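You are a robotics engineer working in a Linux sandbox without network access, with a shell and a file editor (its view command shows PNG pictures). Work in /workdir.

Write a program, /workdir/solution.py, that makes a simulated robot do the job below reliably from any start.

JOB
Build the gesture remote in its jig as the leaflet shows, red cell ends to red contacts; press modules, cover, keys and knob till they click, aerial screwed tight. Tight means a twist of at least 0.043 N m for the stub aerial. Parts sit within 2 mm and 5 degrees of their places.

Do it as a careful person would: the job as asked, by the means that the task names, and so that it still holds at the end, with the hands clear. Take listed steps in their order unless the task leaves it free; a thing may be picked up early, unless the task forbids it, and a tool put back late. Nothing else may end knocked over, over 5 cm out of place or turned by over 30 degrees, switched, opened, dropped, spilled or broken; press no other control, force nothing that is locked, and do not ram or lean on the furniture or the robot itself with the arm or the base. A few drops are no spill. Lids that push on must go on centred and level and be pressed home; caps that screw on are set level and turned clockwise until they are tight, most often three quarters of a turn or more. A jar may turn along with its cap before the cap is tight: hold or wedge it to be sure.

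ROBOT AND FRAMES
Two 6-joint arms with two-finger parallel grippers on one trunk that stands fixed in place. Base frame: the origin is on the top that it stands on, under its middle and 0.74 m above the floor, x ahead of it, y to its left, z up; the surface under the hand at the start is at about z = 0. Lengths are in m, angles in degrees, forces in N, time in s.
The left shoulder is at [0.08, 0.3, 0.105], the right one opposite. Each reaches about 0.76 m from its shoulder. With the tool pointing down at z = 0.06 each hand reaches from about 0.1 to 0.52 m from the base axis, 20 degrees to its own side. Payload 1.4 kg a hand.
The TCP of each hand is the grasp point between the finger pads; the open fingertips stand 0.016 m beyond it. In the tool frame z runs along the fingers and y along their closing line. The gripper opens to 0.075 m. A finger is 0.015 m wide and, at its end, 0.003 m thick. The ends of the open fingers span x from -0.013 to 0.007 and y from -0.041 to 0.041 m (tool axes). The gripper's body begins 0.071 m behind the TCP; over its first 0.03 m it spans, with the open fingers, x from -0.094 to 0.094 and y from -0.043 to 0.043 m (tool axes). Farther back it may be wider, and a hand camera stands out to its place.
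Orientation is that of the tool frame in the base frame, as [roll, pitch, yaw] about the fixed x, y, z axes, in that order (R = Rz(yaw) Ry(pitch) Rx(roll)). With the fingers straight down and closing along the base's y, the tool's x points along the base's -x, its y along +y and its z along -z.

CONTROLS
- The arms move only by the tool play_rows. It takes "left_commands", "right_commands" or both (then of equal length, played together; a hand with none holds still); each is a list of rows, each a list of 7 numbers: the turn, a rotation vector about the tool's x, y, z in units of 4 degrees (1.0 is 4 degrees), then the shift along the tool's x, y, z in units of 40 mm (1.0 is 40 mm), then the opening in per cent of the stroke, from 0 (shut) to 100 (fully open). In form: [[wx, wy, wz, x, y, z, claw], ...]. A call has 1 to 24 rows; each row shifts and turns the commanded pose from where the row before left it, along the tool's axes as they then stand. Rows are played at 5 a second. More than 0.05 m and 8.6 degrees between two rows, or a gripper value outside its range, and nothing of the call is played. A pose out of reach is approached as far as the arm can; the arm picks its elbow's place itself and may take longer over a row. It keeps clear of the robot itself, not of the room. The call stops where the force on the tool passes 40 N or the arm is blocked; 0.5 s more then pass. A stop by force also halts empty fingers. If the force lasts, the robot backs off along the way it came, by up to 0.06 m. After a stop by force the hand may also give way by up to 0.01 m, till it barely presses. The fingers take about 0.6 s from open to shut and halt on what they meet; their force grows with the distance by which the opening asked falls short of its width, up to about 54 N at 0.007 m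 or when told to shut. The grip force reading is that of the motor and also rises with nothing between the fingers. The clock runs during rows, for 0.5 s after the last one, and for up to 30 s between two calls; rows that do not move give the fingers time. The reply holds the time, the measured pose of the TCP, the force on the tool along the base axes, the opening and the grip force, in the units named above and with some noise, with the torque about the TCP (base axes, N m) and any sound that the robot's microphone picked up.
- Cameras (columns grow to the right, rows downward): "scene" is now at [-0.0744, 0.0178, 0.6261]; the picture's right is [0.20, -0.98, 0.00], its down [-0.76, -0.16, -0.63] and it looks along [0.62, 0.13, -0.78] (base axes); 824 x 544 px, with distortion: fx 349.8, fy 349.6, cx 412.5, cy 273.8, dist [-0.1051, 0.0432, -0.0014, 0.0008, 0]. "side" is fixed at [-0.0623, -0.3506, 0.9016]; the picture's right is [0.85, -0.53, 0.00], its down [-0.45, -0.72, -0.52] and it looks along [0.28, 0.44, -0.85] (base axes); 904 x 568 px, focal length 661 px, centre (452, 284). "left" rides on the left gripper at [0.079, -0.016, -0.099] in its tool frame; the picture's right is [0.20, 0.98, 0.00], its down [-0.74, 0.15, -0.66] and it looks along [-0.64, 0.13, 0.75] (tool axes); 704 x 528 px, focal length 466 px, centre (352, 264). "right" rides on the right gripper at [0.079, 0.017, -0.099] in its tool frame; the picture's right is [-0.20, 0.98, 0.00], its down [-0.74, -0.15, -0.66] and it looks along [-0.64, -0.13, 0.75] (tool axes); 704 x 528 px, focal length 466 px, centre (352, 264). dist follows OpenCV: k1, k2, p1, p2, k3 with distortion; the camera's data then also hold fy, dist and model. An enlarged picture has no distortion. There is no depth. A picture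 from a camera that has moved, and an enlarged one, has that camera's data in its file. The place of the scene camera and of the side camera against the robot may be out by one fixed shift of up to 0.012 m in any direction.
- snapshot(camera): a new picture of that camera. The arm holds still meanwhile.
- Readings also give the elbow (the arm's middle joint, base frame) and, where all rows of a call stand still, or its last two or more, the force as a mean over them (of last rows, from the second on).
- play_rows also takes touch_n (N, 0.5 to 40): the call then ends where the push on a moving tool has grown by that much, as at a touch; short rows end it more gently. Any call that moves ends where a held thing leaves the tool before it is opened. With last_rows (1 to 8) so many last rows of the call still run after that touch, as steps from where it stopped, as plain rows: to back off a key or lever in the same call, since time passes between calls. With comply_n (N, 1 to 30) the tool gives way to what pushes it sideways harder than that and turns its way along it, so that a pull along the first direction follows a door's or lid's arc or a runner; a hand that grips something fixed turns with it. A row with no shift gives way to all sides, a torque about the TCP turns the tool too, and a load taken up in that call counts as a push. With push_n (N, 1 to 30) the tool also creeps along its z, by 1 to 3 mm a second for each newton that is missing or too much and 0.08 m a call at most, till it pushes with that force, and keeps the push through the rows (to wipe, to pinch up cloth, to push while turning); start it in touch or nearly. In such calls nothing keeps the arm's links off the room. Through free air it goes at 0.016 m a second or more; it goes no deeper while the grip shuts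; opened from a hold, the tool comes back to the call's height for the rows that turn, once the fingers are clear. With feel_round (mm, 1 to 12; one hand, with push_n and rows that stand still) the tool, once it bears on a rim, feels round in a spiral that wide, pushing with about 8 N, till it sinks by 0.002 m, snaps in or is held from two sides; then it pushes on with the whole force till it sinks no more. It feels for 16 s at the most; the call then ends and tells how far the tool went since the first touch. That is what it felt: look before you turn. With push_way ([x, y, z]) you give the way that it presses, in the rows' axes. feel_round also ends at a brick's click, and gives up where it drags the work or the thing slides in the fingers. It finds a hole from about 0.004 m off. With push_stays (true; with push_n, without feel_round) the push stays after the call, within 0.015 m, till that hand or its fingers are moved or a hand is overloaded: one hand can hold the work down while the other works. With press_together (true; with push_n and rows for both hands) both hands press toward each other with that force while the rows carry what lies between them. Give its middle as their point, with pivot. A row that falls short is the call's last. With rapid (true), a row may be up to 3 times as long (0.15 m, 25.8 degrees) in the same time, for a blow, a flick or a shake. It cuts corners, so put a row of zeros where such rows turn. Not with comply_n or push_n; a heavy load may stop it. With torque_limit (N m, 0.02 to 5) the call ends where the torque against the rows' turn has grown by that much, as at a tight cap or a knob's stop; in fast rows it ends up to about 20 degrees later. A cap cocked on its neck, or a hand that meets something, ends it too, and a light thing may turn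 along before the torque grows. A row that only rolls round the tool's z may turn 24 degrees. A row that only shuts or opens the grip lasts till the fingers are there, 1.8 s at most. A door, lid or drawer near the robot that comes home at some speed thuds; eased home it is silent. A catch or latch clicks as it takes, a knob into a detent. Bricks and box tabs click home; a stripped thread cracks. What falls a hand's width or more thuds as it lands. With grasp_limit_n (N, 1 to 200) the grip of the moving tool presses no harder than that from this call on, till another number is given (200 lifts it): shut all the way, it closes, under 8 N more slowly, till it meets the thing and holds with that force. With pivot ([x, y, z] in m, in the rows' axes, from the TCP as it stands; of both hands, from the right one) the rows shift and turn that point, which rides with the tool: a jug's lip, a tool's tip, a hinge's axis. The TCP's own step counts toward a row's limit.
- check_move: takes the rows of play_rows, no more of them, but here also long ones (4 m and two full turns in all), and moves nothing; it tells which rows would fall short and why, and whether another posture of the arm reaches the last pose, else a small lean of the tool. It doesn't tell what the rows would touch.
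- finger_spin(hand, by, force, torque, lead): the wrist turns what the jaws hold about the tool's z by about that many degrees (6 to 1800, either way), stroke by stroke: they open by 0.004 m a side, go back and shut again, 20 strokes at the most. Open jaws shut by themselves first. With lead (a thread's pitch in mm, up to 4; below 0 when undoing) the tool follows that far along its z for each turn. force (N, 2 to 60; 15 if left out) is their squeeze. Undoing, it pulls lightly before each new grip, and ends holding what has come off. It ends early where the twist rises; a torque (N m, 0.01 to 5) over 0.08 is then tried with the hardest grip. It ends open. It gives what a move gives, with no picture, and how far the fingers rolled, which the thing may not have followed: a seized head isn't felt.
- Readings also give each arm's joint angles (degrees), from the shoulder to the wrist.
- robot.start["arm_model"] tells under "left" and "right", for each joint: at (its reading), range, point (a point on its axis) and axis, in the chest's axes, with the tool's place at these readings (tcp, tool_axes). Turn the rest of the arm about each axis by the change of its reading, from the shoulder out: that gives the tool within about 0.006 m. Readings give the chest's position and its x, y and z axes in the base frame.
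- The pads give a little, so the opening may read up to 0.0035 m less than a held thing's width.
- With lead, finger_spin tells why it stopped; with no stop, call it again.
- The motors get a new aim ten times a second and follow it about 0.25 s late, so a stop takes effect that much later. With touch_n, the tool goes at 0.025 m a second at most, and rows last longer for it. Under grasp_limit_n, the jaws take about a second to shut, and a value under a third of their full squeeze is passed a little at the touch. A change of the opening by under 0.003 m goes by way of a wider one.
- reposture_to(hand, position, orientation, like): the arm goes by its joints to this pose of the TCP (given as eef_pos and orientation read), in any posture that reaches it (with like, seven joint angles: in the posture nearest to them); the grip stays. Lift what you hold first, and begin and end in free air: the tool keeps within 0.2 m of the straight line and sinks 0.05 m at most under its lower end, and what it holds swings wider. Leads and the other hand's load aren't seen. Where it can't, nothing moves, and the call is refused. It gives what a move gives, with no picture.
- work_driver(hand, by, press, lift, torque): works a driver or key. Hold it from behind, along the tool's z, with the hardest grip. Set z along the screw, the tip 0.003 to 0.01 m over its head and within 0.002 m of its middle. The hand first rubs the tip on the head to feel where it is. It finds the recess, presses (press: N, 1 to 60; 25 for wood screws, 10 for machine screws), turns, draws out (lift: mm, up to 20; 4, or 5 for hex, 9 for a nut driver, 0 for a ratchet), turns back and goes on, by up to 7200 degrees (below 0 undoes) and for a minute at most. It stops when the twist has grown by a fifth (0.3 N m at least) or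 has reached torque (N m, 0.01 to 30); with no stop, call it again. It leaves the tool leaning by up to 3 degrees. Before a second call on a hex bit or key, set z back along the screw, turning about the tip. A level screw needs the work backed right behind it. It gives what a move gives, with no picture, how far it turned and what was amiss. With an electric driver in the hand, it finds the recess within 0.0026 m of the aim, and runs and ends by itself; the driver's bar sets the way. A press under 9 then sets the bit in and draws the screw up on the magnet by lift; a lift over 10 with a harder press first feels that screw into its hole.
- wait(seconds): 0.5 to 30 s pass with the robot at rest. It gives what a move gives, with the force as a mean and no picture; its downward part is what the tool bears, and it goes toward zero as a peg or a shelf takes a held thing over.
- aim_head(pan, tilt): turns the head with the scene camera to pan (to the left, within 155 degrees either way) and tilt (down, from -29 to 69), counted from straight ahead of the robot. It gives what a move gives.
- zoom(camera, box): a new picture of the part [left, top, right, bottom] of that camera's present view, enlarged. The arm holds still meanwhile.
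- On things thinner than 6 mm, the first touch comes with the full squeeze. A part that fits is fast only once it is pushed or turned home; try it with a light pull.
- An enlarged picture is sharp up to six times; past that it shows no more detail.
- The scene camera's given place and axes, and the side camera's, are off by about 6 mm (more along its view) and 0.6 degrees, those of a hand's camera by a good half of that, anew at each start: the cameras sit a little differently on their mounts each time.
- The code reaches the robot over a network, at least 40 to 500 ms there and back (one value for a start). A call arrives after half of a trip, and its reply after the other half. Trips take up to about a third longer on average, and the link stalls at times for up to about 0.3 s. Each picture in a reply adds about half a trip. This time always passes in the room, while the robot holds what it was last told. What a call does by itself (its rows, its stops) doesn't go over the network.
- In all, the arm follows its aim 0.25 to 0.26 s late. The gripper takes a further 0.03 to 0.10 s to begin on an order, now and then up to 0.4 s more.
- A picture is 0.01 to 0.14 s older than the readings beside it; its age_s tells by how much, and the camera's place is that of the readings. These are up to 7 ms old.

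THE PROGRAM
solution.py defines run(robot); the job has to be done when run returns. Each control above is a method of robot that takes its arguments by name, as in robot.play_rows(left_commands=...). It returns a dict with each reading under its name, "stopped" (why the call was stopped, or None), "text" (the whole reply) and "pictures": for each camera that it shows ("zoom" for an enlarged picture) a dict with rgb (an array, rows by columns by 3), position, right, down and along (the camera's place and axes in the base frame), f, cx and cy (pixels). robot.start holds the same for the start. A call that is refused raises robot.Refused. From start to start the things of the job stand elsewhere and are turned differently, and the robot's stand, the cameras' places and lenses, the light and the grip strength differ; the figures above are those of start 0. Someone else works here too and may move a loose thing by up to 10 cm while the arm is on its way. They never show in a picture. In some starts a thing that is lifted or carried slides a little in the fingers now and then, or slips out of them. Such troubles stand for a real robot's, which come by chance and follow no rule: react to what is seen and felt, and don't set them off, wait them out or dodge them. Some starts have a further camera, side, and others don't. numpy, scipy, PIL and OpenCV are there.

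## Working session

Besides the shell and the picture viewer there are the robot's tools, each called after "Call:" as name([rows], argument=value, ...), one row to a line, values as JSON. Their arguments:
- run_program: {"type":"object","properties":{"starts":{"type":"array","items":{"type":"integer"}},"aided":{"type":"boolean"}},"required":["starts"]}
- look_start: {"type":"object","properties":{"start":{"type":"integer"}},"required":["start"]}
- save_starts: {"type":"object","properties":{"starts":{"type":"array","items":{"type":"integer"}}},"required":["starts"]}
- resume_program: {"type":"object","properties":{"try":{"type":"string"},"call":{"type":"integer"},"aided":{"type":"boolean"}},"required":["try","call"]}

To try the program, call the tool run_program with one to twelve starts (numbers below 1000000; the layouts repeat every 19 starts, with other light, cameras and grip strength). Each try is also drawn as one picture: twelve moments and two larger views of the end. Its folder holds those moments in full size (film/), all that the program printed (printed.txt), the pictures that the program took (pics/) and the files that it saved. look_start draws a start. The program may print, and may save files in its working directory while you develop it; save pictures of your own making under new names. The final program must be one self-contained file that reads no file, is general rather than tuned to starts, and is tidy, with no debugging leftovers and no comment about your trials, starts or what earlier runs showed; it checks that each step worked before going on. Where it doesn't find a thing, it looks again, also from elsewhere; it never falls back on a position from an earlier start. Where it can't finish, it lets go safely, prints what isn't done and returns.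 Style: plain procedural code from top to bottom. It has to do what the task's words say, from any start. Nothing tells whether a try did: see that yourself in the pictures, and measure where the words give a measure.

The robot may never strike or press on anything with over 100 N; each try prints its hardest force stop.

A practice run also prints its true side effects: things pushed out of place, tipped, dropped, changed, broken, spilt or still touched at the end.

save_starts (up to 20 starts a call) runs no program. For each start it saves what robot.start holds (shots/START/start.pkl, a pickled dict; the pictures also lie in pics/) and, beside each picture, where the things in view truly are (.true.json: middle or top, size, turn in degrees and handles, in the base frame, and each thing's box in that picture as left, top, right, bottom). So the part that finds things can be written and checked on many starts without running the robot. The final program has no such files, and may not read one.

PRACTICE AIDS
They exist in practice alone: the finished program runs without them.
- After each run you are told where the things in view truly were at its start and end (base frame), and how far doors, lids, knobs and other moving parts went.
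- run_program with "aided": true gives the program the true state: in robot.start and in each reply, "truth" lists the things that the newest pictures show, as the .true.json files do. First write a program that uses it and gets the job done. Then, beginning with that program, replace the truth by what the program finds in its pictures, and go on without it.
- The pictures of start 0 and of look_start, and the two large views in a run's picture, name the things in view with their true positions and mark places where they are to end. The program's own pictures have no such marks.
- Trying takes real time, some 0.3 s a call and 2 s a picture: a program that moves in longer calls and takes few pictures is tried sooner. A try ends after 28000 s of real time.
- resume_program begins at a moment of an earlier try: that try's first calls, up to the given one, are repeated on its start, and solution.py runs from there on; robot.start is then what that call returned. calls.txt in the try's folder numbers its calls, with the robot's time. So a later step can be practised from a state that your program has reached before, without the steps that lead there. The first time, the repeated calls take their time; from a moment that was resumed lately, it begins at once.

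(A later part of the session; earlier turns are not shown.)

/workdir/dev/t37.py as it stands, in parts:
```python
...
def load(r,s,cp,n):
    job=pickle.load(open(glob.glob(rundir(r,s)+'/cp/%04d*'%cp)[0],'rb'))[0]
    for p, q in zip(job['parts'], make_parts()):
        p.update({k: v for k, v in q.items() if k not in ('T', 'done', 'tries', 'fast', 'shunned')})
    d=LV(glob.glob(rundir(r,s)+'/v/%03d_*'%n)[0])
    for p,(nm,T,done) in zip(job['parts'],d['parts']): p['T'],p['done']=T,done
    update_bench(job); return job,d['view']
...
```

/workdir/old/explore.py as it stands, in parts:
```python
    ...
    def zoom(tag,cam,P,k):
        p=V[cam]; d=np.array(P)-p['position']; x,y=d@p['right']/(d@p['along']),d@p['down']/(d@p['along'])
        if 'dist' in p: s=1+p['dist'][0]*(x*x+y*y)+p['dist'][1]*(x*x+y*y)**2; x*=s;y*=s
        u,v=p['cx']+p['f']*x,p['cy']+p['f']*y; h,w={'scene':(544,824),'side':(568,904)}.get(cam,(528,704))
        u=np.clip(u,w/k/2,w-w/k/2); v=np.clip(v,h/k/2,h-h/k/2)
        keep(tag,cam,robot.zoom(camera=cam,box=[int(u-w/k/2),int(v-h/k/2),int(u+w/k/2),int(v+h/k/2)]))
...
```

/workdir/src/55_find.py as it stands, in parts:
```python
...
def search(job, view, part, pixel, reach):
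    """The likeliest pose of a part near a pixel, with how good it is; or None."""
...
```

View /tmp/a.png

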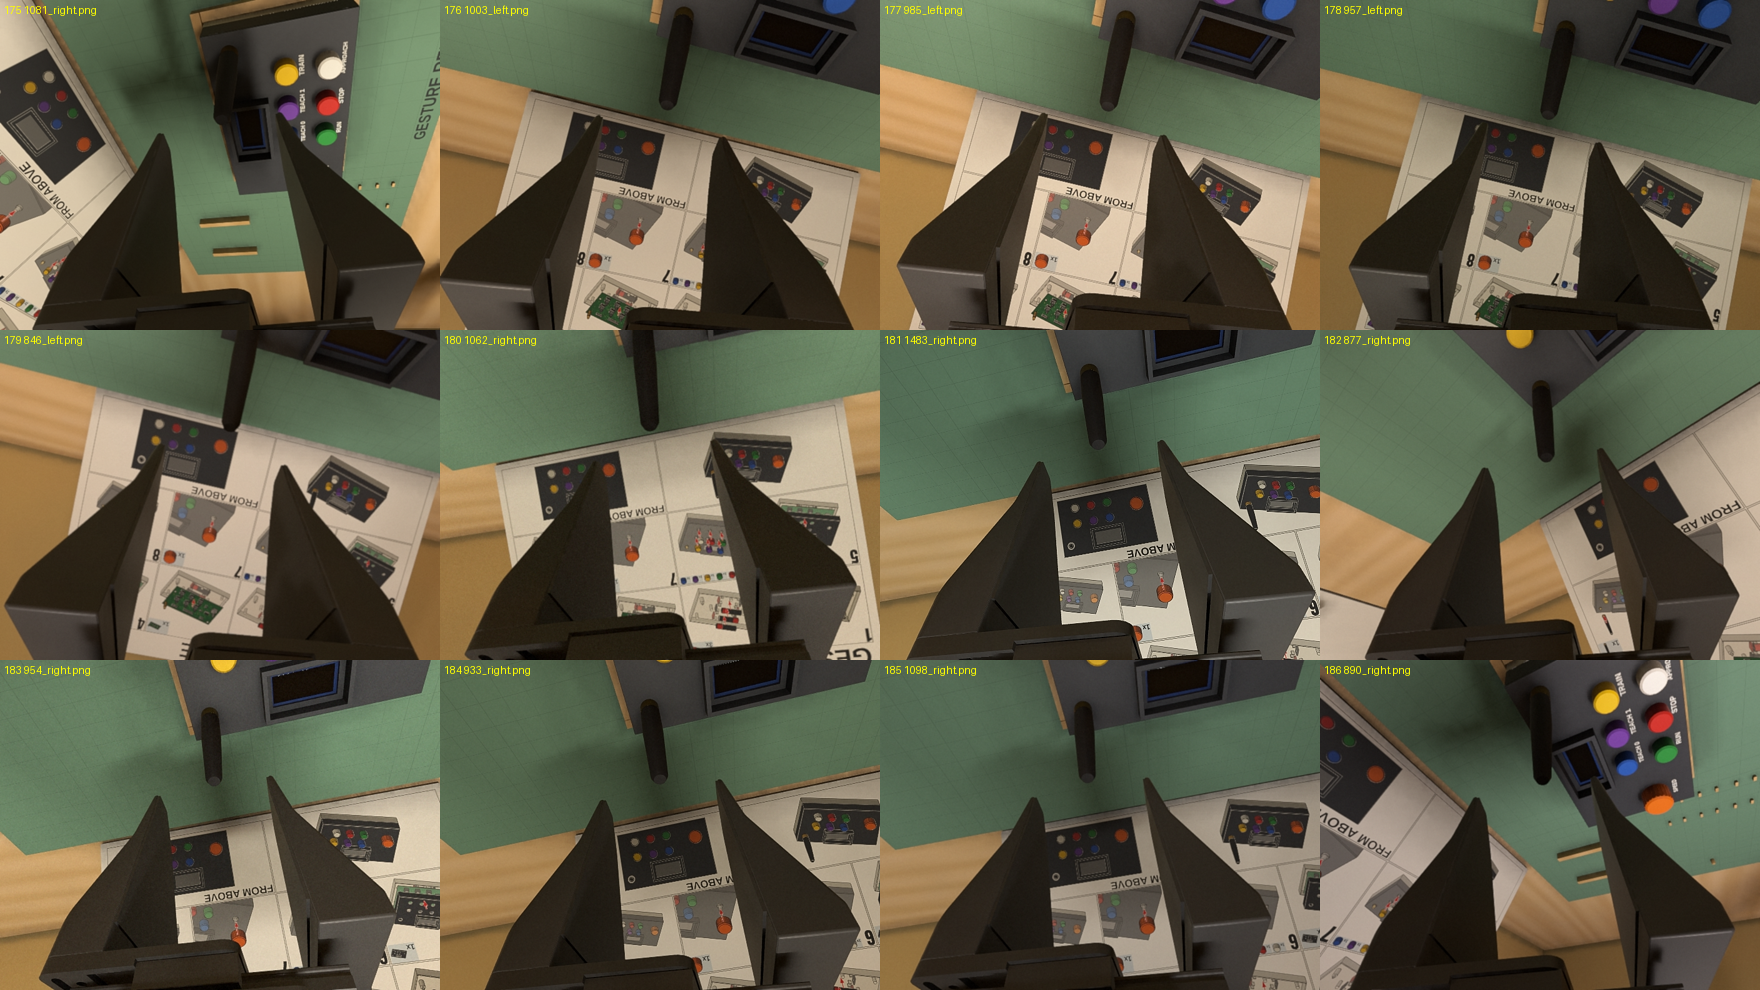

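```bash
cd /workdir && python - <<'E'
from PIL import Image, ImageDraw
import glob,re
import numpy as np
W,H=290,290
sheet=Image.new('RGB',(W*6,H*4))
for i,s in enumerate(range(175,187)):
    fs=sorted(glob.glob(f'runs/042_start{s}/pics/*zoom.png'),key=lambda f:int(f.split('/')[-1].split('_')[0]))
    im=Image.open(fs[-2]).convert('RGB'); w,h=im.size
    im=im.crop(((w-h)//2,0,(w+h)//2,h)).resize((W,H)); im=im.point(lambda v:int(255*(v/255)**0.6)); ImageDraw.Draw(im).text((4,4),f'{s} foot',fill='yellow')
    sheet.paste(im,(i%6*W,i//6*2*H))
    im=Image.open(f'runs/042_start{s}/film/'+sorted(__import__('os').listdir(f'runs/042_start{s}/film'))[-1]).convert('RGB')
    a=np.array(im).astype(int); m=(a[...,0]>170)&(a[...,1]>60)&(a[...,1]<125)&(a[...,2]<45)
    ys,xs=np.nonzero(m); cx,cy=(np.median(xs)+35,np.median(ys)-15) if len(xs) else (200,200)
    im=im.crop((cx-80,cy-80,cx+80,cy+80)).resize((W,H),Image.LANCZOS); ImageDraw.Draw(im).text((4,4),f'{s} end',fill='yellow')
    sheet.paste(im,(i%6*W,(i//6*2+1)*H))
sheet.save('/tmp/a.png')
E
for s in $(seq 163 174); do echo "$s: $(grep -i -E 'twist|stroke' runs/041_start$s/log.txt | tail -2 | cut -c1-110 | tr '\n' '|') $(grep 'gap under' runs/041_start$s/log.txt | tail -1 | cut -c1-80)"; done; grep -l -i crack runs/041_start*/log.txt; grep -n "TIGHT_TWIST\b\|SCREW_GRIP" solution.py | head -3
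```

```text
163:  1229   72 spin [-4.7 20.7 88.0 71.9 0.8 25.4] twist 0.16 idle 0.07 0.04 True [-1.7 0.6 -0.3]| 1245   72 spin [-4.6 21.1 87.3 72.2 1.0 25.5] twist 0.22 idle 0.06 0.05 True [0.3 0.3 -0.2]|  1245   72 gap under 0.75 [-0.5 -0.0 0.2 0.6 0.8 -0.3]
164:  1282   89 spin [27.5 27.9 76.5 70.1 -3.0 24.8] twist 0.19 idle 0.08 0.05 True [-0.3 0.1 -0.6]| 1296   89 spin [27.4 27.9 76.4 70.3 -3.1 26.0] twist 0.22 idle 0.04 0.05 True [-0.5 0.4 0.2]|  1296   89 gap under 0.79 [-0.5 0.0 0.4 0.4 1.4 -0.3]
165:  1246   80 spin [36.9 29.3 76.0 75.0 1.7 -56.1] twist 0.21 idle 0.08 0.06 True [-2.4 -2.4 -2.2]| 1263   80 spin [36.8 29.2 75.7 74.7 1.5 -56.0] twist 0.23 idle 0.05 0.06 True [-0.1 -0.6 -0.4]|  1263   80 gap under 0.52 [0.0 0.9 -3.0 -2.0 -0.1 0.4]
166:  1341   89 spin [28.1 32.2 71.0 76.3 1.0 28.0] twist 0.19 idle 0.05 0.05 True [-1.1 -0.6 -0.6]| 1356   89 spin [28.1 32.1 70.9 76.1 1.0 27.9] twist 0.23 idle 0.03 0.05 True [-0.3 -0.2 -0.4]|  1356   89 gap under 0.80 [-0.6 -0.1 0.5 0.5 1.1 0.4]
167:  1332   86 spin [39.4 27.3 76.0 65.9 -4.2 -33.2] twist 0.16 idle 0.08 0.06 True [-0.2 0.3 0.9]| 1349   86 spin [39.4 27.3 76.0 65.9 -4.1 -33.0] twist 0.19 idle 0.09 0.06 True [-0.2 0.4 0.8]|  1349   87 gap under 0.56 [-0.0 0.7 -2.8 0.5 0.9 0.3]
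168:  1186   80 spin [29.8 23.8 83.0 63.9 3.3 17.5] twist 0.16 idle 0.05 0.04 True [0.2 -0.0 -0.6]| 1202   80 spin [29.9 23.7 83.0 63.8 3.4 17.5] twist 0.19 idle 0.04 0.04 True [0.3 0.6 -0.2]|  1202   80 gap under 0.78 [0.1 0.2 -0.6 0.6 0.3 0.4]
169:  1283   74 spin [26.9 28.8 75.8 71.7 -3.0 29.2] twist 0.17 idle 0.07 0.06 True [-0.2 -0.5 -0.7]| 1301   74 spin [27.1 28.4 76.1 71.5 -3.0 29.2] twist 0.21 idle 0.01 0.06 True [-0.5 0.3 0.9]|  1301   74 gap under 0.81 [-0.6 0.1 0.3 0.4 1.3 -0.2]
170:  1412   90 spin [-40.1 43.3 52.5 79.0 -2.8 -44.1] twist 0.16 idle 0.05 0.04 True [-0.2 0.4 -0.5]| 1428   90 spin [-40.1 43.7 51.9 79.6 -2.9 -44.2] twist 0.20 idle 0.06 0.05 True [-0.4 0.7 -0.3]|  1428   90 gap under 0.70 [-0.1 0.0 -0.4 0.1 1.2 0.0]
171:  1477   87 spin [-35.5 33.0 69.7 75.0 0.8 22.1] twist 0.17 idle 0.04 0.05 True [0.2 -0.1 -0.4]| 1494   87 spin [-35.4 32.9 69.5 75.1 1.0 22.3] twist 0.19 idle 0.05 0.05 True [0.4 -0.2 0.8]|  1494   87 gap under 0.77 [-0.4 0.0 0.7 0.7 1.3 0.1]
172:  1663   91 spin [-44.1 42.8 53.1 76.1 -11.3 -42.3] twist 0.17 idle 0.07 0.05 True [-2.4 2.3 -3.3]| 1682   91 spin [-44.1 43.0 51.5 76.8 -11.5 -42.3] twist 0.21 idle 0.03 0.05 True [0.2 0.6 2.1]|  1682   91 gap under 0.68 [-0.6 -0.3 -0.1 -0.0 1.4 -0.1]
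173:  1626   90 spin [-49.9 41.0 55.7 64.9 -10.7 -31.5] twist 0.14 idle 0.08 0.04 True [-2.6 2.3 -2.5]| 1644   91 spin [-50.2 40.6 55.8 64.2 -11.2 -31.8] twist 0.16 idle 0.03 0.04 True [-1.0 -0.5 0.7]|  1644   91 gap under 0.84 [-0.2 0.1 -0.2 0.5 0.8 -0.2]
174:  1313   85 spin [-47.3 32.5 69.1 73.5 -9.8 -59.2] twist 0.15 idle 0.02 0.02 True [0.5 -0.1 -0.6]| 1329   85 spin [-47.3 32.3 69.4 73.4 -9.8 -58.9] twist 0.19 idle 0.08 0.03 True [0.1 0.7 -0.9]|  1329   86 gap under 0.65 [0.1 0.1 -0.7 0.1 0.6 0.0]
2092:SCREW_GRIP, SCREW_PITCH, TIGHT_TWIST = 25, MM, 0.085
2301:        play(job, arm, [], 3, grasp_limit_n=SCREW_GRIP)
2309:        part['fast'] = min(twists[-2:]) - np.median(idle) > TIGHT_TWIST and gap_under(job, arm, part) < 1.5
```

View /tmp/a.png

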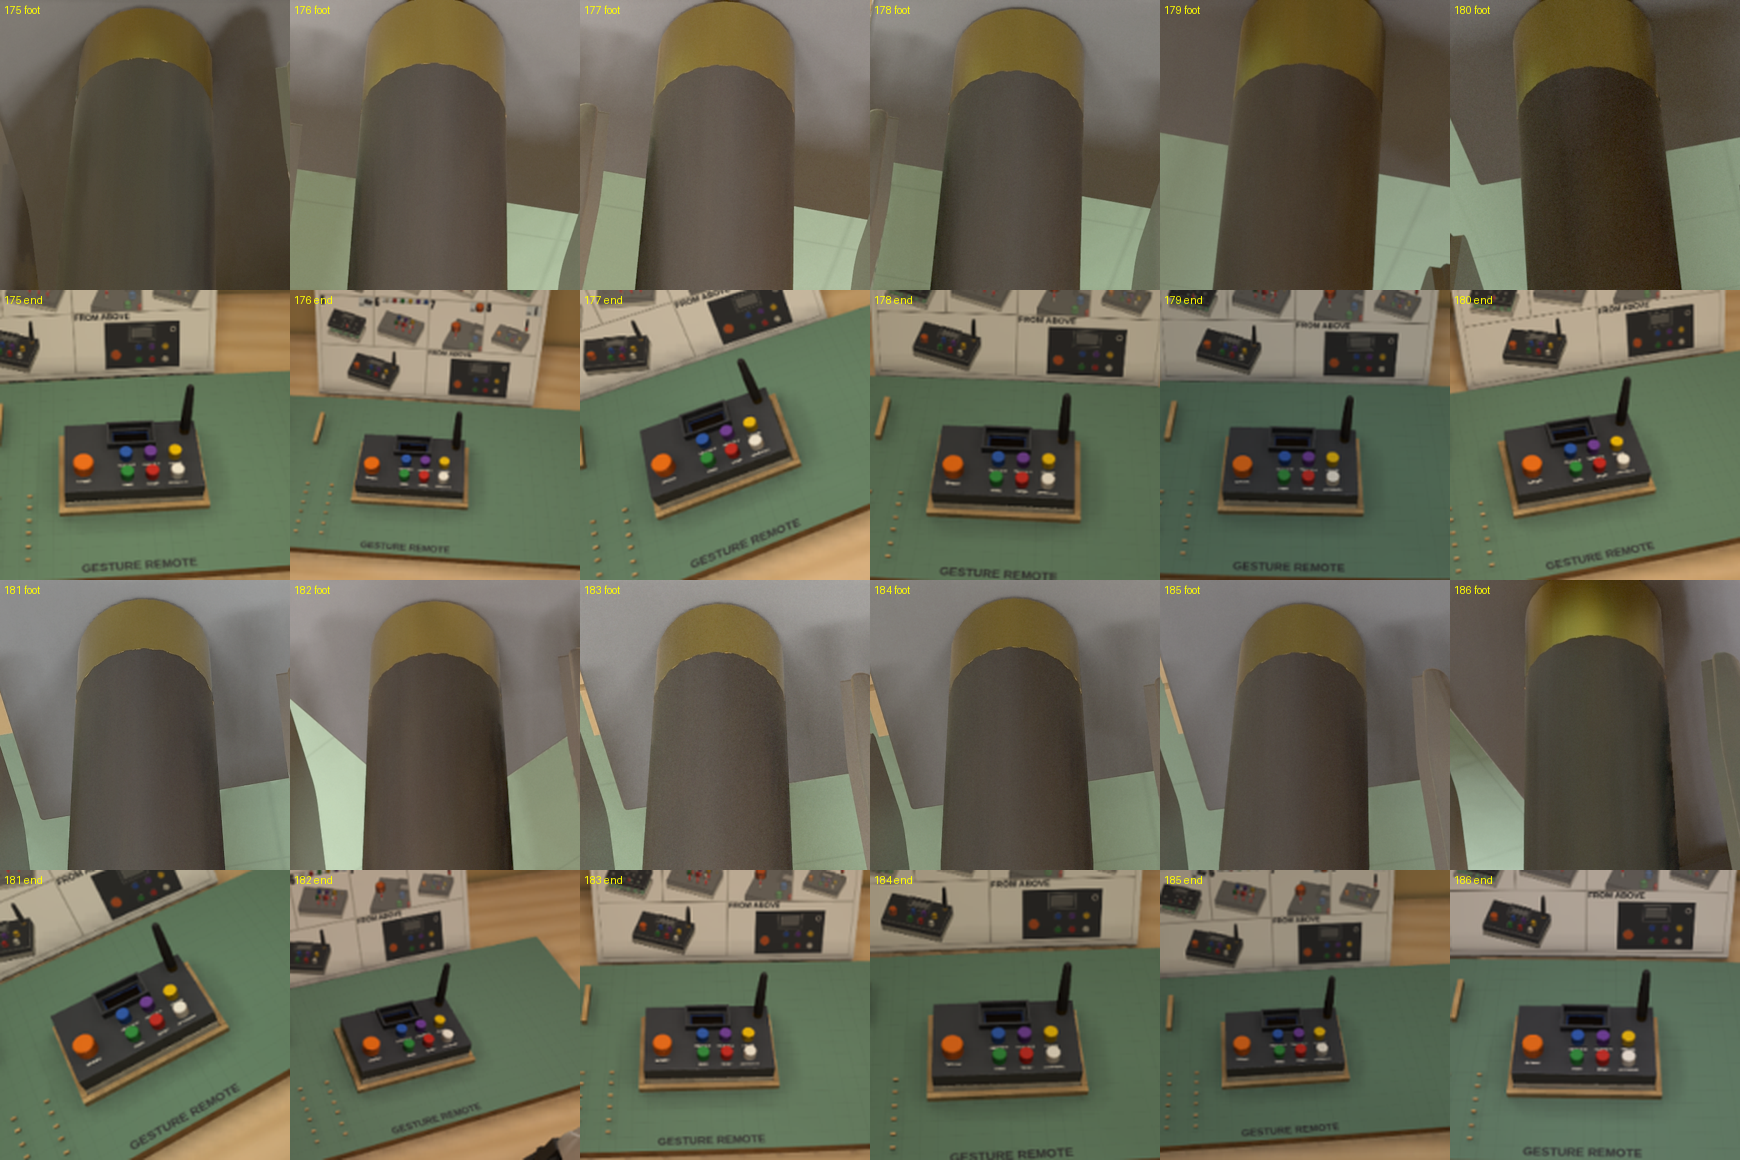

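```bash
cd /workdir && cat > dev/inside.py <<'E'
# inside.py RUN first last : latest hand pictures that show the cells / the board in the tray
import sys,glob,re,json,numpy as np
from PIL import Image, ImageDraw
run,starts=sys.argv[1],[int(s) for s in sys.argv[2].split(',')]
W,H=350,262
sheet=Image.new('RGB',(W*5,H*len(starts)))
for i,s in enumerate(starts):
    fs=sorted([f for f in glob.glob(f'runs/{run}_start{s}/pics/*.png') if re.search('(left|right)',f)],key=lambda f:int(f.split('/')[-1].split('_')[0]))
    rows=[]
    for f in fs:
        a=np.array(Image.open(f).convert('RGB').resize((176,132))).astype(float)+1
        board=((a[...,1]/a[...,0]>1.9)&(a[...,1]/a[...,2]>1.5)&(a[...,1]>25)).mean()
        rows.append(board)
    rows=np.array(rows); idx=np.flatnonzero(rows>0.06)
    # the board's pick-up is the first long run of board pictures after the calibration
    idx=idx[idx>12]; first,last=idx[0],idx[-1]
    for j,k in enumerate([first-2,first-1,last-2,last-1,last]):
        im=Image.open(fs[k]).convert('RGB').resize((W,H)).point(lambda v:int(255*(v/255)**0.75)); ImageDraw.Draw(im).text((4,4),f'{s} {fs[k].split("/")[-1]}',fill='yellow')
        sheet.paste(im,(j*W,i*H))
sheet.save('/tmp/a.png')
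E
python dev/inside.py 042 175,176,180,181,182
```

```text
(no output)
```

View /tmp/a.png

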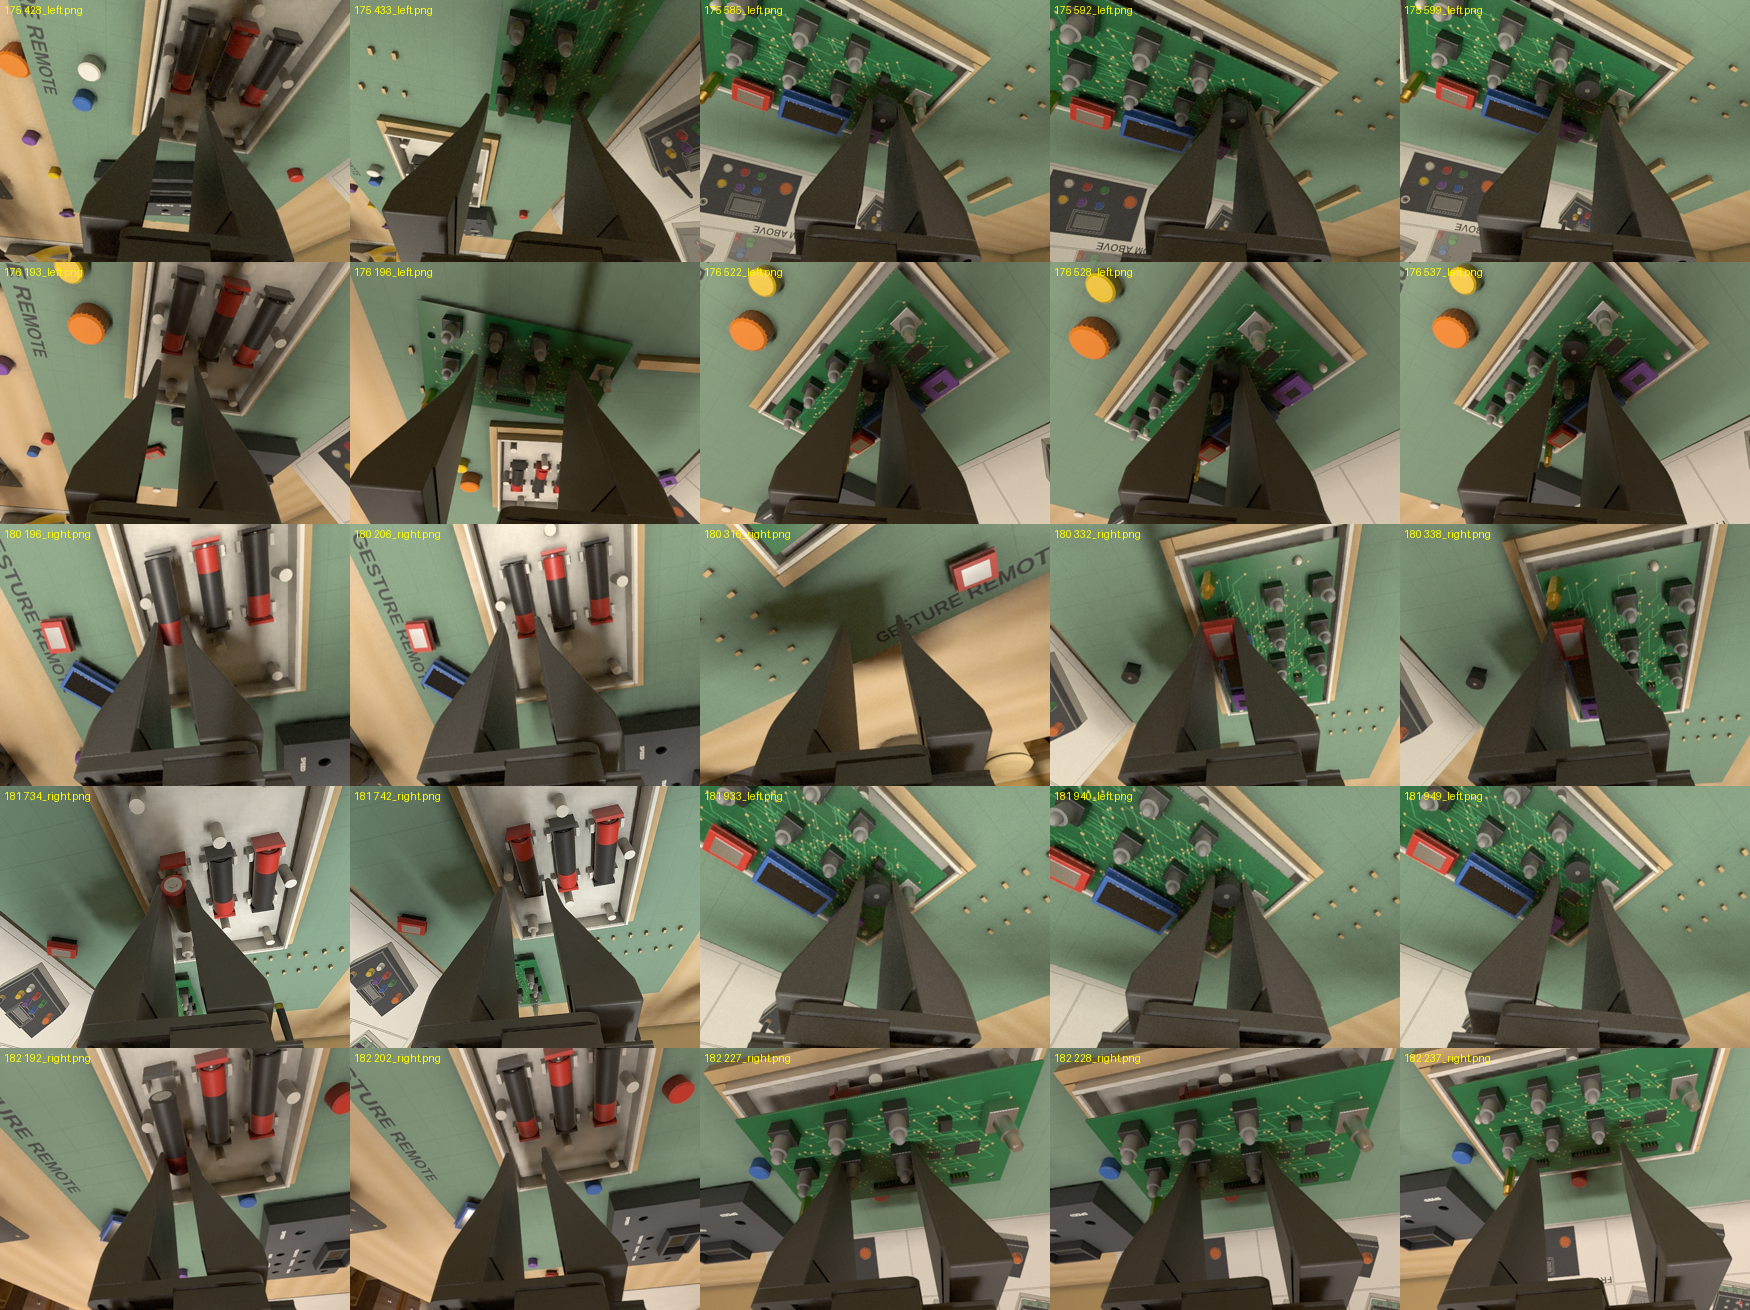

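```bash
cd /workdir && python - <<'E'
import glob,re,json,numpy as np
from PIL import Image, ImageDraw
W,H=290,218
sheet=Image.new('RGB',(W*6,H*4))
for i,(s,lo,by) in enumerate([(180,339,-0.139),(182,238,-0.24)]):
    goal=np.array([0.331,by+0.033,0.046]); out=[]
    for f in sorted(glob.glob(f'runs/042_start{s}/pics/*zoom.json'),key=lambda f:int(f.split('/')[-1].split('_')[0])):
        n=int(f.split('/')[-1].split('_')[0])
        if not lo<n<lo+260: continue
        d=json.load(open(f)); v=goal-np.array(d['position']); a=np.array(d['along'])
        if np.linalg.norm(v)<0.25 and np.degrees(np.arccos(v@a/np.linalg.norm(v)))<14: out.append(f[:-4]+'png')
    for j,f in enumerate(out[:12]):
        im=Image.open(f).convert('RGB').resize((W,H)).point(lambda v:int(255*(v/255)**0.7)); ImageDraw.Draw(im).text((4,4),f'{s} {f.split("/")[-1]}',fill='yellow')
        sheet.paste(im,(j%6*W,(2*i+j//6)*H))
sheet.save('/tmp/a.png')
E
```

```text
(no output)
```

View /tmp/a.png

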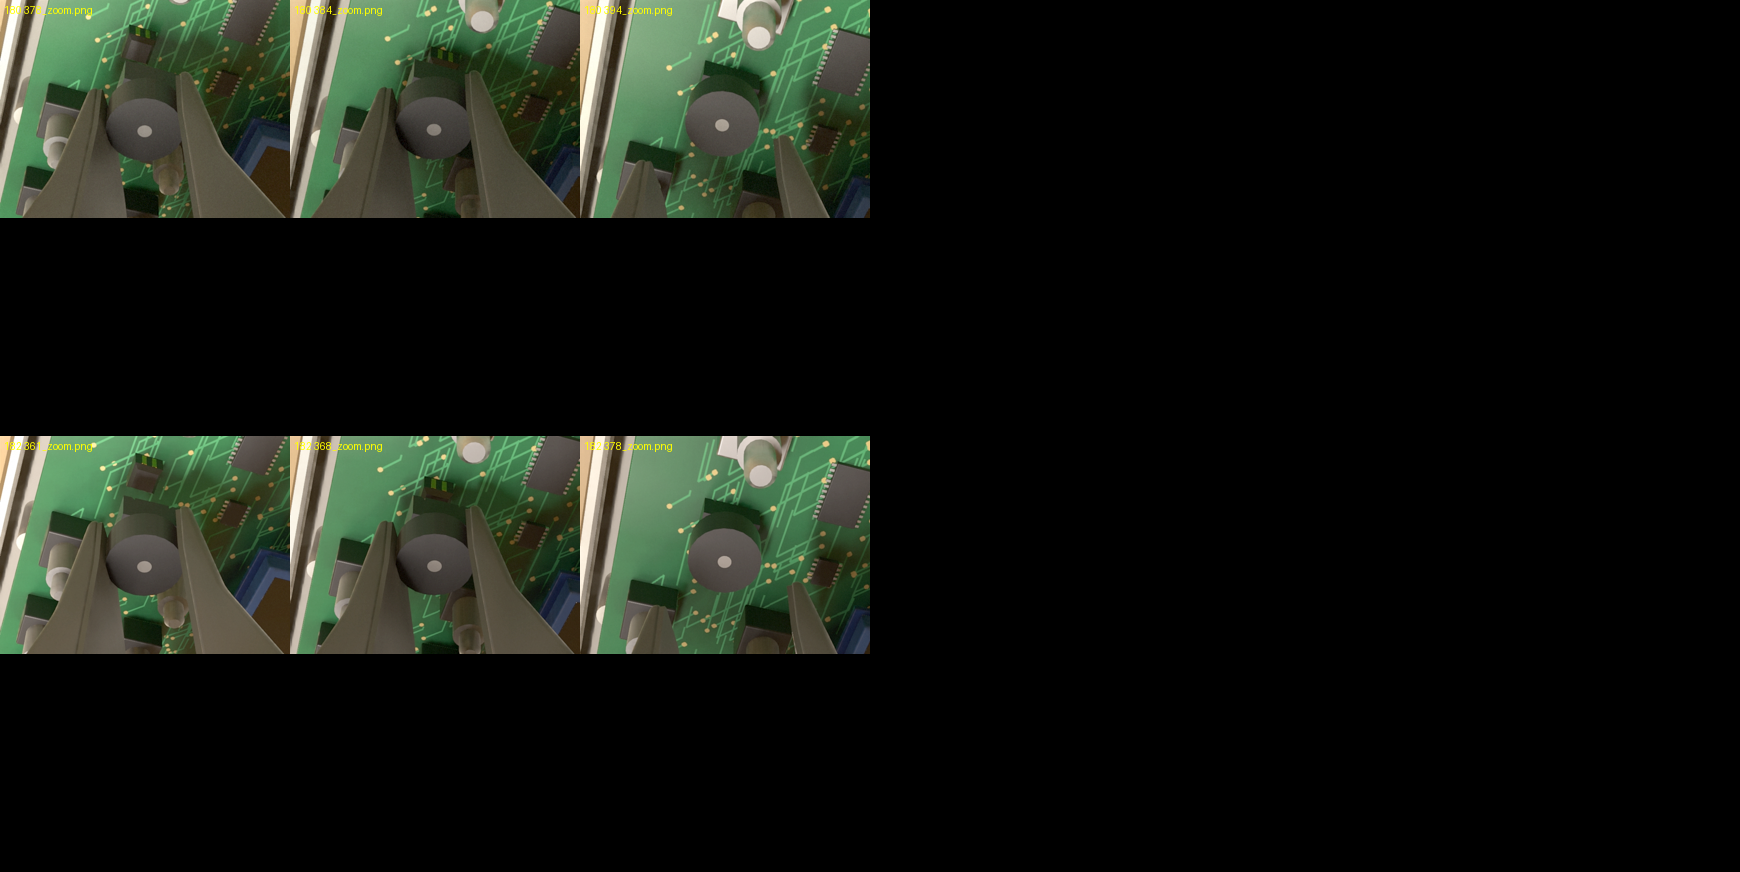

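```bash
cd /workdir && cmp solution.py /tmp/final_042.py && echo unchanged
```

```text
unchanged
```

Call:
run_program(starts=[187,188,189,190,191,192,193])

```text
start 187: the program ran to its end; ended at 1411 s after 853 calls; force stops 0; side effects: none; picture: runs/043_start187/film.png
truly, at the start (base frame, m): red-tipped cell middle [0.454, -0.094, 0.025], turned 136.0 degrees; red-tipped cell middle [0.207, 0.126, 0.025], turned -23.0 degrees; red-tipped cell middle [0.141, 0.003, 0.007], turned -178.0 degrees; main board middle [0.44, 0.175, 0.043], turned -90.0 degrees; tilt module middle [0.369, 0.096, 0.024], turned -157.0 degrees; screen module middle [0.187, -0.288, 0.012], turned 43.0 degrees; radio module middle [0.439, 0.008, 0.025], turned 99.0 degrees; buzzer middle [0.359, 0.18, 0.025], turned 130.0 degrees; remote cover middle [0.44, -0.313, 0.036], turned -99.0 degrees; blue key cap middle [0.332, -0.239, 0.024], turned 127.0 degrees; purple key cap middle [0.219, 0.017, 0.024], turned -148.0 degrees; yellow key cap middle [0.336, -0.34, 0.024], turned 45.0 degrees; green key cap middle [0.266, -0.35, 0.024], turned -90.0 degrees; red key cap middle [0.222, -0.42, 0.008], turned -17.0 degrees; white key cap middle [0.153, -0.212, 0.006], turned -18.0 degrees; speed knob middle [0.284, 0.323, 0.008], turned 61.0 degrees
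truly, at the end (base frame, m): red-tipped cell middle [0.322, -0.039, 0.028], turned -90.0 degrees; red-tipped cell middle [0.35, -0.039, 0.028], turned 90.0 degrees; red-tipped cell middle [0.378, -0.039, 0.028], turned -90.0 degrees; main board middle [0.35, -0.039, 0.052], turned -91.0 degrees; tilt module middle [0.381, 0.005, 0.045], turned 89.0 degrees; screen module middle [0.378, -0.04, 0.046], turned -91.0 degrees; buzzer middle [0.33, -0.006, 0.046], turned 90.0 degrees; remote cover middle [0.35, -0.04, 0.049], turned -90.0 degrees; blue key cap middle [0.346, -0.031, 0.064], turned 36.0 degrees; purple key cap middle [0.346, -0.061, 0.064], turned -156.0 degrees; yellow key cap middle [0.345, -0.091, 0.064], turned 136.0 degrees; green key cap middle [0.317, -0.031, 0.064], turned 155.0 degrees; red key cap middle [0.317, -0.061, 0.064], turned -95.0 degrees; white key cap middle [0.316, -0.091, 0.064], turned 66.0 degrees; speed knob middle [0.331, 0.021, 0.066], turned 59.0 degrees; stub aerial middle [0.383, -0.109, 0.098], turned 116.0 degrees
Trying again: the screen module was cornered.
Trying again: the green key is not where it was.
The remote is built.

start 188: the program ran to its end; ended at 1534 s after 900 calls; force stops 0; side effects: none; picture: runs/043_start188/film.png
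truly, at the start (base frame, m): red-tipped cell middle [0.512, 0.194, 0.025], turned 83.0 degrees; red-tipped cell middle [0.442, -0.037, 0.025], turned -76.0 degrees; red-tipped cell middle [0.498, -0.001, 0.025], turned -168.0 degrees; main board middle [0.44, 0.175, 0.043], turned -90.0 degrees; tilt module middle [0.303, -0.164, 0.024], turned 28.0 degrees; screen module middle [0.358, 0.086, 0.025], turned 80.0 degrees; radio module middle [0.191, -0.398, 0.007], turned 66.0 degrees; buzzer middle [0.362, 0.316, 0.007], turned 80.0 degrees; remote cover middle [0.463, -0.233, 0.036], turned 93.0 degrees; blue key cap middle [0.332, -0.271, 0.024], turned -14.0 degrees; purple key cap middle [0.233, -0.003, 0.024], turned -47.0 degrees; yellow key cap middle [0.213, -0.096, 0.024], turned -116.0 degrees; green key cap middle [0.16, -0.128, 0.006], turned -118.0 degrees; red key cap middle [0.33, -0.376, 0.024], turned -73.0 degrees; white key cap middle [0.18, -0.304, 0.006], turned 36.0 degrees; speed knob middle [0.145, -0.015, 0.008], turned -144.0 degrees
truly, at the end (base frame, m): red-tipped cell middle [0.322, -0.04, 0.028], turned -90.0 degrees; red-tipped cell middle [0.378, -0.04, 0.028], turned -90.0 degrees; red-tipped cell middle [0.35, -0.04, 0.028], turned 90.0 degrees; main board middle [0.35, -0.039, 0.052], turned -90.0 degrees; tilt module middle [0.381, 0.005, 0.045], turned 92.0 degrees; screen module middle [0.378, -0.04, 0.046], turned 90.0 degrees; radio module middle [0.38, -0.083, 0.045], turned 90.0 degrees; buzzer middle [0.331, -0.006, 0.046], turned -2.0 degrees; remote cover middle [0.35, -0.04, 0.049], turned -90.0 degrees; blue key cap middle [0.346, -0.031, 0.064], turned -101.0 degrees; purple key cap middle [0.346, -0.061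, 0.064], turned -45.0 degrees; yellow key cap middle [0.346, -0.091, 0.064], turned -30.0 degrees; green key cap middle [0.317, -0.031, 0.064], turned -125.0 degrees; red key cap middle [0.317, -0.061, 0.064], turned -78.0 degrees; white key cap middle [0.317, -0.091, 0.064], turned 170.0 degrees; speed knob middle [0.331, 0.021, 0.066], turned 35.0 degrees
The remote is built.

start 189: the program ran to its end; ended at 1194 s after 799 calls; force stops 0; side effects: none; picture: runs/043_start189/film.png
truly, at the start (base frame, m): red-tipped cell middle [0.166, 0.062, 0.007], turned -166.0 degrees; red-tipped cell middle [0.484, 0.065, 0.025], turned -91.0 degrees; red-tipped cell middle [0.225, 0.36, 0.025], turned -74.0 degrees; main board middle [0.44, 0.275, 0.043], turned -90.0 degrees; tilt module middle [0.231, 0.123, 0.024], turned -28.0 degrees; screen module middle [0.173, -0.124, 0.007], turned 154.0 degrees; radio module middle [0.245, -0.251, 0.025], turned 117.0 degrees; buzzer middle [0.458, -0.016, 0.025], turned -48.0 degrees; remote cover middle [0.426, -0.212, 0.036], turned -120.0 degrees; blue key cap middle [0.285, -0.046, 0.024], turned -180.0 degrees; purple key cap middle [0.302, -0.338, 0.006], turned 151.0 degrees; yellow key cap middle [0.367, -0.064, 0.024], turned -12.0 degrees; green key cap middle [0.191, -0.17, 0.008], turned -111.0 degrees; red key cap middle [0.268, -0.33, 0.006], turned -167.0 degrees; white key cap middle [0.161, 0.101, 0.006], turned 150.0 degrees; speed knob middle [0.325, 0.376, 0.026], turned -90.0 degrees
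truly, at the end (base frame, m): red-tipped cell middle [0.35, 0.061, 0.028], turned 90.0 degrees; red-tipped cell middle [0.322, 0.061, 0.028], turned -90.0 degrees; red-tipped cell middle [0.378, 0.06, 0.028], turned -91.0 degrees; main board middle [0.35, 0.061, 0.052], turned -91.0 degrees; tilt module middle [0.381, 0.105, 0.045], turned -93.0 degrees; screen module middle [0.378, 0.06, 0.047], turned 89.0 degrees; radio module middle [0.379, 0.017, 0.046], turned -91.0 degrees; buzzer middle [0.33, 0.094, 0.046], turned -91.0 degrees; remote cover middle [0.35, 0.06, 0.049], turned -90.0 degrees; blue key cap middle [0.346, 0.069, 0.064], turned -86.0 degrees; purple key cap middle [0.346, 0.039, 0.064], turned -105.0 degrees; yellow key cap middle [0.345, 0.009, 0.064], turned -71.0 degrees; green key cap middle [0.317, 0.069, 0.064], turned 85.0 degrees; red key cap middle [0.317, 0.039, 0.064], turned 38.0 degrees; white key cap middle [0.316, 0.009, 0.064], turned -60.0 degrees; speed knob middle [0.331, 0.121, 0.066], turned 119.0 degrees
Trying again: the blue key lies awkwardly in the fingers.
Trying again: the red key is not where it was.
The remote is built.

start 190: the program ran to its end; ended at 1510 s after 835 calls; force stops 0; side effects: none; picture: runs/043_start190/film.png
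truly, at the start (base frame, m): red-tipped cell middle [0.148, 0.19, 0.007], turned 166.0 degrees; red-tipped cell middle [0.273, 0.256, 0.025], turned 97.0 degrees; red-tipped cell middle [0.213, 0.564, 0.007], turned -173.0 degrees; main board middle [0.44, 0.375, 0.043], turned -90.0 degrees; tilt module middle [0.229, -0.246, 0.006], turned -22.0 degrees; screen module middle [0.483, 0.044, 0.025], turned 98.0 degrees; radio module middle [0.19, -0.113, 0.007], turned 111.0 degrees; buzzer middle [0.348, 0.417, 0.025], turned 110.0 degrees; remote cover middle [0.403, -0.147, 0.036], turned 0.0 degrees; blue key cap middle [0.161, -0.164, 0.006], turned -3.0 degrees; purple key cap middle [0.213, 0.234, 0.024], turned -155.0 degrees; yellow key cap middle [0.211, -0.159, 0.024], turned 48.0 degrees; green key cap middle [0.145, 0.004, 0.006], turned -137.0 degrees; red key cap middle [0.262, 0.047, 0.024], turned -23.0 degrees; white key cap middle [0.156, 0.121, 0.006], turned 164.0 degrees; speed knob middle [0.171, 0.235, 0.008], turned 62.0 degrees
truly, at the end (base frame, m): red-tipped cell middle [0.379, 0.16, 0.028], turned -90.0 degrees; red-tipped cell middle [0.35, 0.16, 0.028], turned 90.0 degrees; main board middle [0.351, 0.159, 0.052], turned -90.0 degrees; screen module middle [0.379, 0.159, 0.046], turned 90.0 degrees; radio module middle [0.381, 0.116, 0.046], turned 89.0 degrees; buzzer middle [0.331, 0.192, 0.046], turned 90.0 degrees; remote cover middle [0.35, 0.16, 0.049], turned -90.0 degrees; blue key cap middle [0.347, 0.167, 0.064], turned -20.0 degrees; purple key cap middle [0.347, 0.137, 0.064], turned -160.0 degrees; yellow key cap middle [0.347, 0.107, 0.064], turned 92.0 degrees; green key cap middle [0.318, 0.167, 0.064],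 turned -16.0 degrees; red key cap middle [0.318, 0.137, 0.064], turned -177.0 degrees; white key cap middle [0.318, 0.107, 0.064], turned 163.0 degrees; speed knob middle [0.331, 0.219, 0.066], turned -28.0 degrees; stub aerial middle [0.385, 0.09, 0.098], turned -69.0 degrees; yellow duster middle [0.138, -0.572, 0.026], its own corners [[0.203, -0.639, 0.014], [0.099, -0.653, 0.009], [0.035, -0.514, 0.024], [0.228, -0.545, 0.019]], 29% lying open
The remote is built.

start 191: the program ran to its end; ended at 1675 s after 1124 calls; force stops 0; side effects: none; picture: runs/043_start191/film.png
truly, at the start (base frame, m): red-tipped cell middle [0.26, 0.418, 0.017], turned 109.0 degrees; red-tipped cell middle [0.154, -0.087, 0.007], turned -113.0 degrees; red-tipped cell middle [0.318, 0.38, 0.025], turned 87.0 degrees; main board middle [0.44, 0.275, 0.043], turned -90.0 degrees; tilt module middle [0.383, -0.279, 0.024], turned 122.0 degrees; screen module middle [0.349, -0.213, 0.025], turned 124.0 degrees; radio module middle [0.479, 0.004, 0.025], turned -172.0 degrees; buzzer middle [0.229, 0.323, 0.025], turned -4.0 degrees; remote cover middle [0.44, -0.155, 0.036], turned -90.0 degrees; blue key cap middle [0.175, -0.184, 0.006], turned -20.0 degrees; purple key cap middle [0.345, -0.11, 0.024], turned 95.0 degrees; yellow key cap middle [0.174, -0.083, 0.008], turned 174.0 degrees; green key cap middle [0.311, -0.126, 0.024], turned -85.0 degrees; red key cap middle [0.215, -0.314, 0.006], turned 6.0 degrees; white key cap middle [0.163, -0.261, 0.006], turned 83.0 degrees; speed knob middle [0.338, 0.222, 0.026], turned -70.0 degrees
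truly, at the end (base frame, m): red-tipped cell middle [0.35, 0.06, 0.028], turned 90.0 degrees; red-tipped cell middle [0.378, 0.06, 0.028], turned -90.0 degrees; red-tipped cell middle [0.322, 0.061, 0.028], turned -90.0 degrees; main board middle [0.35, 0.06, 0.052], turned -91.0 degrees; tilt module middle [0.381, 0.105, 0.045], turned 88.0 degrees; screen module middle [0.378, 0.06, 0.046], turned -91.0 degrees; radio module middle [0.38, 0.017, 0.045], turned -91.0 degrees; buzzer middle [0.33, 0.094, 0.046], turned -90.0 degrees; remote cover middle [0.35, 0.06, 0.049], turned -90.0 degrees; blue key cap middle [0.346, 0.069, 0.064], turned -62.0 degrees; purple key cap middle [0.346, 0.039, 0.064], turned 171.0 degrees; yellow key cap middle [0.346, 0.009, 0.064], turned -101.0 degrees; green key cap middle [0.317, 0.069, 0.064], turned 95.0 degrees; red key cap middle [0.317, 0.039, 0.064], turned 180.0 degrees; white key cap middle [0.317, 0.009, 0.064], turned -93.0 degrees; speed knob middle [0.331, 0.121, 0.066], turned -161.0 degrees
Trying again: the board turned in the fingers.
The remote is built.

start 192: the program ran to its end; ended at 1499 s after 848 calls; force stops 0; side effects: none; picture: runs/043_start192/film.png
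truly, at the start (base frame, m): red-tipped cell middle [0.268, 0.392, 0.007], turned 56.0 degrees; red-tipped cell middle [0.145, -0.095, 0.007], turned -40.0 degrees; red-tipped cell middle [0.221, 0.062, 0.025], turned -23.0 degrees; main board middle [0.44, 0.225, 0.043], turned -90.0 degrees; tilt module middle [0.444, 0.067, 0.024], turned 38.0 degrees; screen module middle [0.334, -0.279, 0.025], turned -19.0 degrees; radio module middle [0.273, -0.365, 0.007], turned 86.0 degrees; buzzer middle [0.452, 0.126, 0.025], turned 87.0 degrees; remote cover middle [0.458, -0.241, 0.036], turned 98.0 degrees; blue key cap middle [0.496, -0.037, 0.024], turned 69.0 degrees; purple key cap middle [0.345, -0.377, 0.006], turned -144.0 degrees; yellow key cap middle [0.374, -0.099, 0.024], turned 125.0 degrees; green key cap middle [0.234, -0.186, 0.024], turned -158.0 degrees; red key cap middle [0.358, -0.182, 0.024], turned 149.0 degrees; white key cap middle [0.159, -0.143, 0.006], turned 19.0 degrees; speed knob middle [0.347, 0.372, 0.008], turned 171.0 degrees
truly, at the end (base frame, m): red-tipped cell middle [0.322, 0.011, 0.028], turned -90.0 degrees; red-tipped cell middle [0.35, 0.01, 0.028], turned 90.0 degrees; main board middle [0.35, 0.01, 0.052], turned -91.0 degrees; screen module middle [0.378, 0.01, 0.046], turned 88.0 degrees; radio module middle [0.38, -0.033, 0.045], turned -91.0 degrees; buzzer middle [0.33, 0.043, 0.046], turned -91.0 degrees; remote cover middle [0.35, 0.01, 0.049], turned -90.0 degrees; blue key cap middle [0.346, 0.018, 0.064], turned -8.0 degrees; purple key cap middle [0.346, -0.012, 0.064], turned -151.0 degrees; yellow key cap middle [0.345, -0.042, 0.064], turned 125.0 degrees; green key cap middle [0.317, 0.019, 0.064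], turned 38.0 degrees; red key cap middle [0.317, -0.011, 0.064], turned 111.0 degrees; white key cap middle [0.316, -0.041, 0.064], turned -101.0 degrees; speed knob middle [0.331, 0.07, 0.066], turned -54.0 degrees; stub aerial middle [0.383, -0.059, 0.098], turned -71.0 degrees; yellow duster middle [0.138, -0.722, 0.026], its own corners [[0.203, -0.789, 0.014], [0.099, -0.803, 0.009], [0.035, -0.664, 0.024], [0.228, -0.695, 0.019]], 29% lying open
Trying again: the cell is not where it was.
Trying again: the board slipped from the fingers.
The remote is built.

start 193: the program ran to its end; ended at 1404 s after 882 calls; force stops 0; side effects: none; picture: runs/043_start193/film.png
truly, at the start (base frame, m): red-tipped cell middle [0.101, 0.109, 0.007], turned -17.0 degrees; red-tipped cell middle [0.146, 0.047, 0.021], turned 8.0 degrees; red-tipped cell middle [0.17, 0.137, 0.025], turned -160.0 degrees; main board middle [0.39, 0.275, 0.043], turned -90.0 degrees; tilt module middle [0.4, -0.03, 0.024], turned -174.0 degrees; screen module middle [0.205, 0.05, 0.025], turned -89.0 degrees; radio module middle [0.136, -0.13, 0.009], turned -53.0 degrees; buzzer middle [0.226, 0.43, 0.008], turned 28.0 degrees; remote cover middle [0.358, -0.22, 0.036], turned 86.0 degrees; blue key cap middle [0.188, -0.038, 0.024], turned 0.0 degrees; purple key cap middle [0.386, 0.05, 0.024], turned 79.0 degrees; yellow key cap middle [0.155, -0.303, 0.006], turned 137.0 degrees; green key cap middle [0.138, -0.087, 0.008], turned -66.0 degrees; red key cap middle [0.193, -0.313, 0.006], turned 171.0 degrees; white key cap middle [0.09, -0.094, 0.006], turned 35.0 degrees; speed knob middle [0.188, 0.382, 0.026], turned -47.0 degrees
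truly, at the end (base frame, m): red-tipped cell middle [0.272, 0.061, 0.028], turned -90.0 degrees; red-tipped cell middle [0.3, 0.06, 0.028], turned 90.0 degrees; red-tipped cell middle [0.328, 0.06, 0.028], turned -90.0 degrees; main board middle [0.3, 0.061, 0.052], turned -90.0 degrees; tilt module middle [0.331, 0.105, 0.045], turned 89.0 degrees; screen module middle [0.328, 0.06, 0.046], turned -91.0 degrees; radio module middle [0.33, 0.017, 0.045], turned 89.0 degrees; buzzer middle [0.281, 0.094, 0.046], turned 90.0 degrees; remote cover middle [0.3, 0.06, 0.049], turned -90.0 degrees; blue key cap middle [0.296, 0.069, 0.064], turned -44.0 degrees; purple key cap middle [0.296, 0.039, 0.064], turned 78.0 degrees; yellow key cap middle [0.296, 0.009, 0.064], turned 119.0 degrees; green key cap middle [0.267, 0.069, 0.064], turned -63.0 degrees; red key cap middle [0.267, 0.039, 0.064], turned 19.0 degrees; white key cap middle [0.267, 0.009, 0.064], turned -52.0 degrees; speed knob middle [0.281, 0.121, 0.066], turned 132.0 degrees
The remote is built.
```

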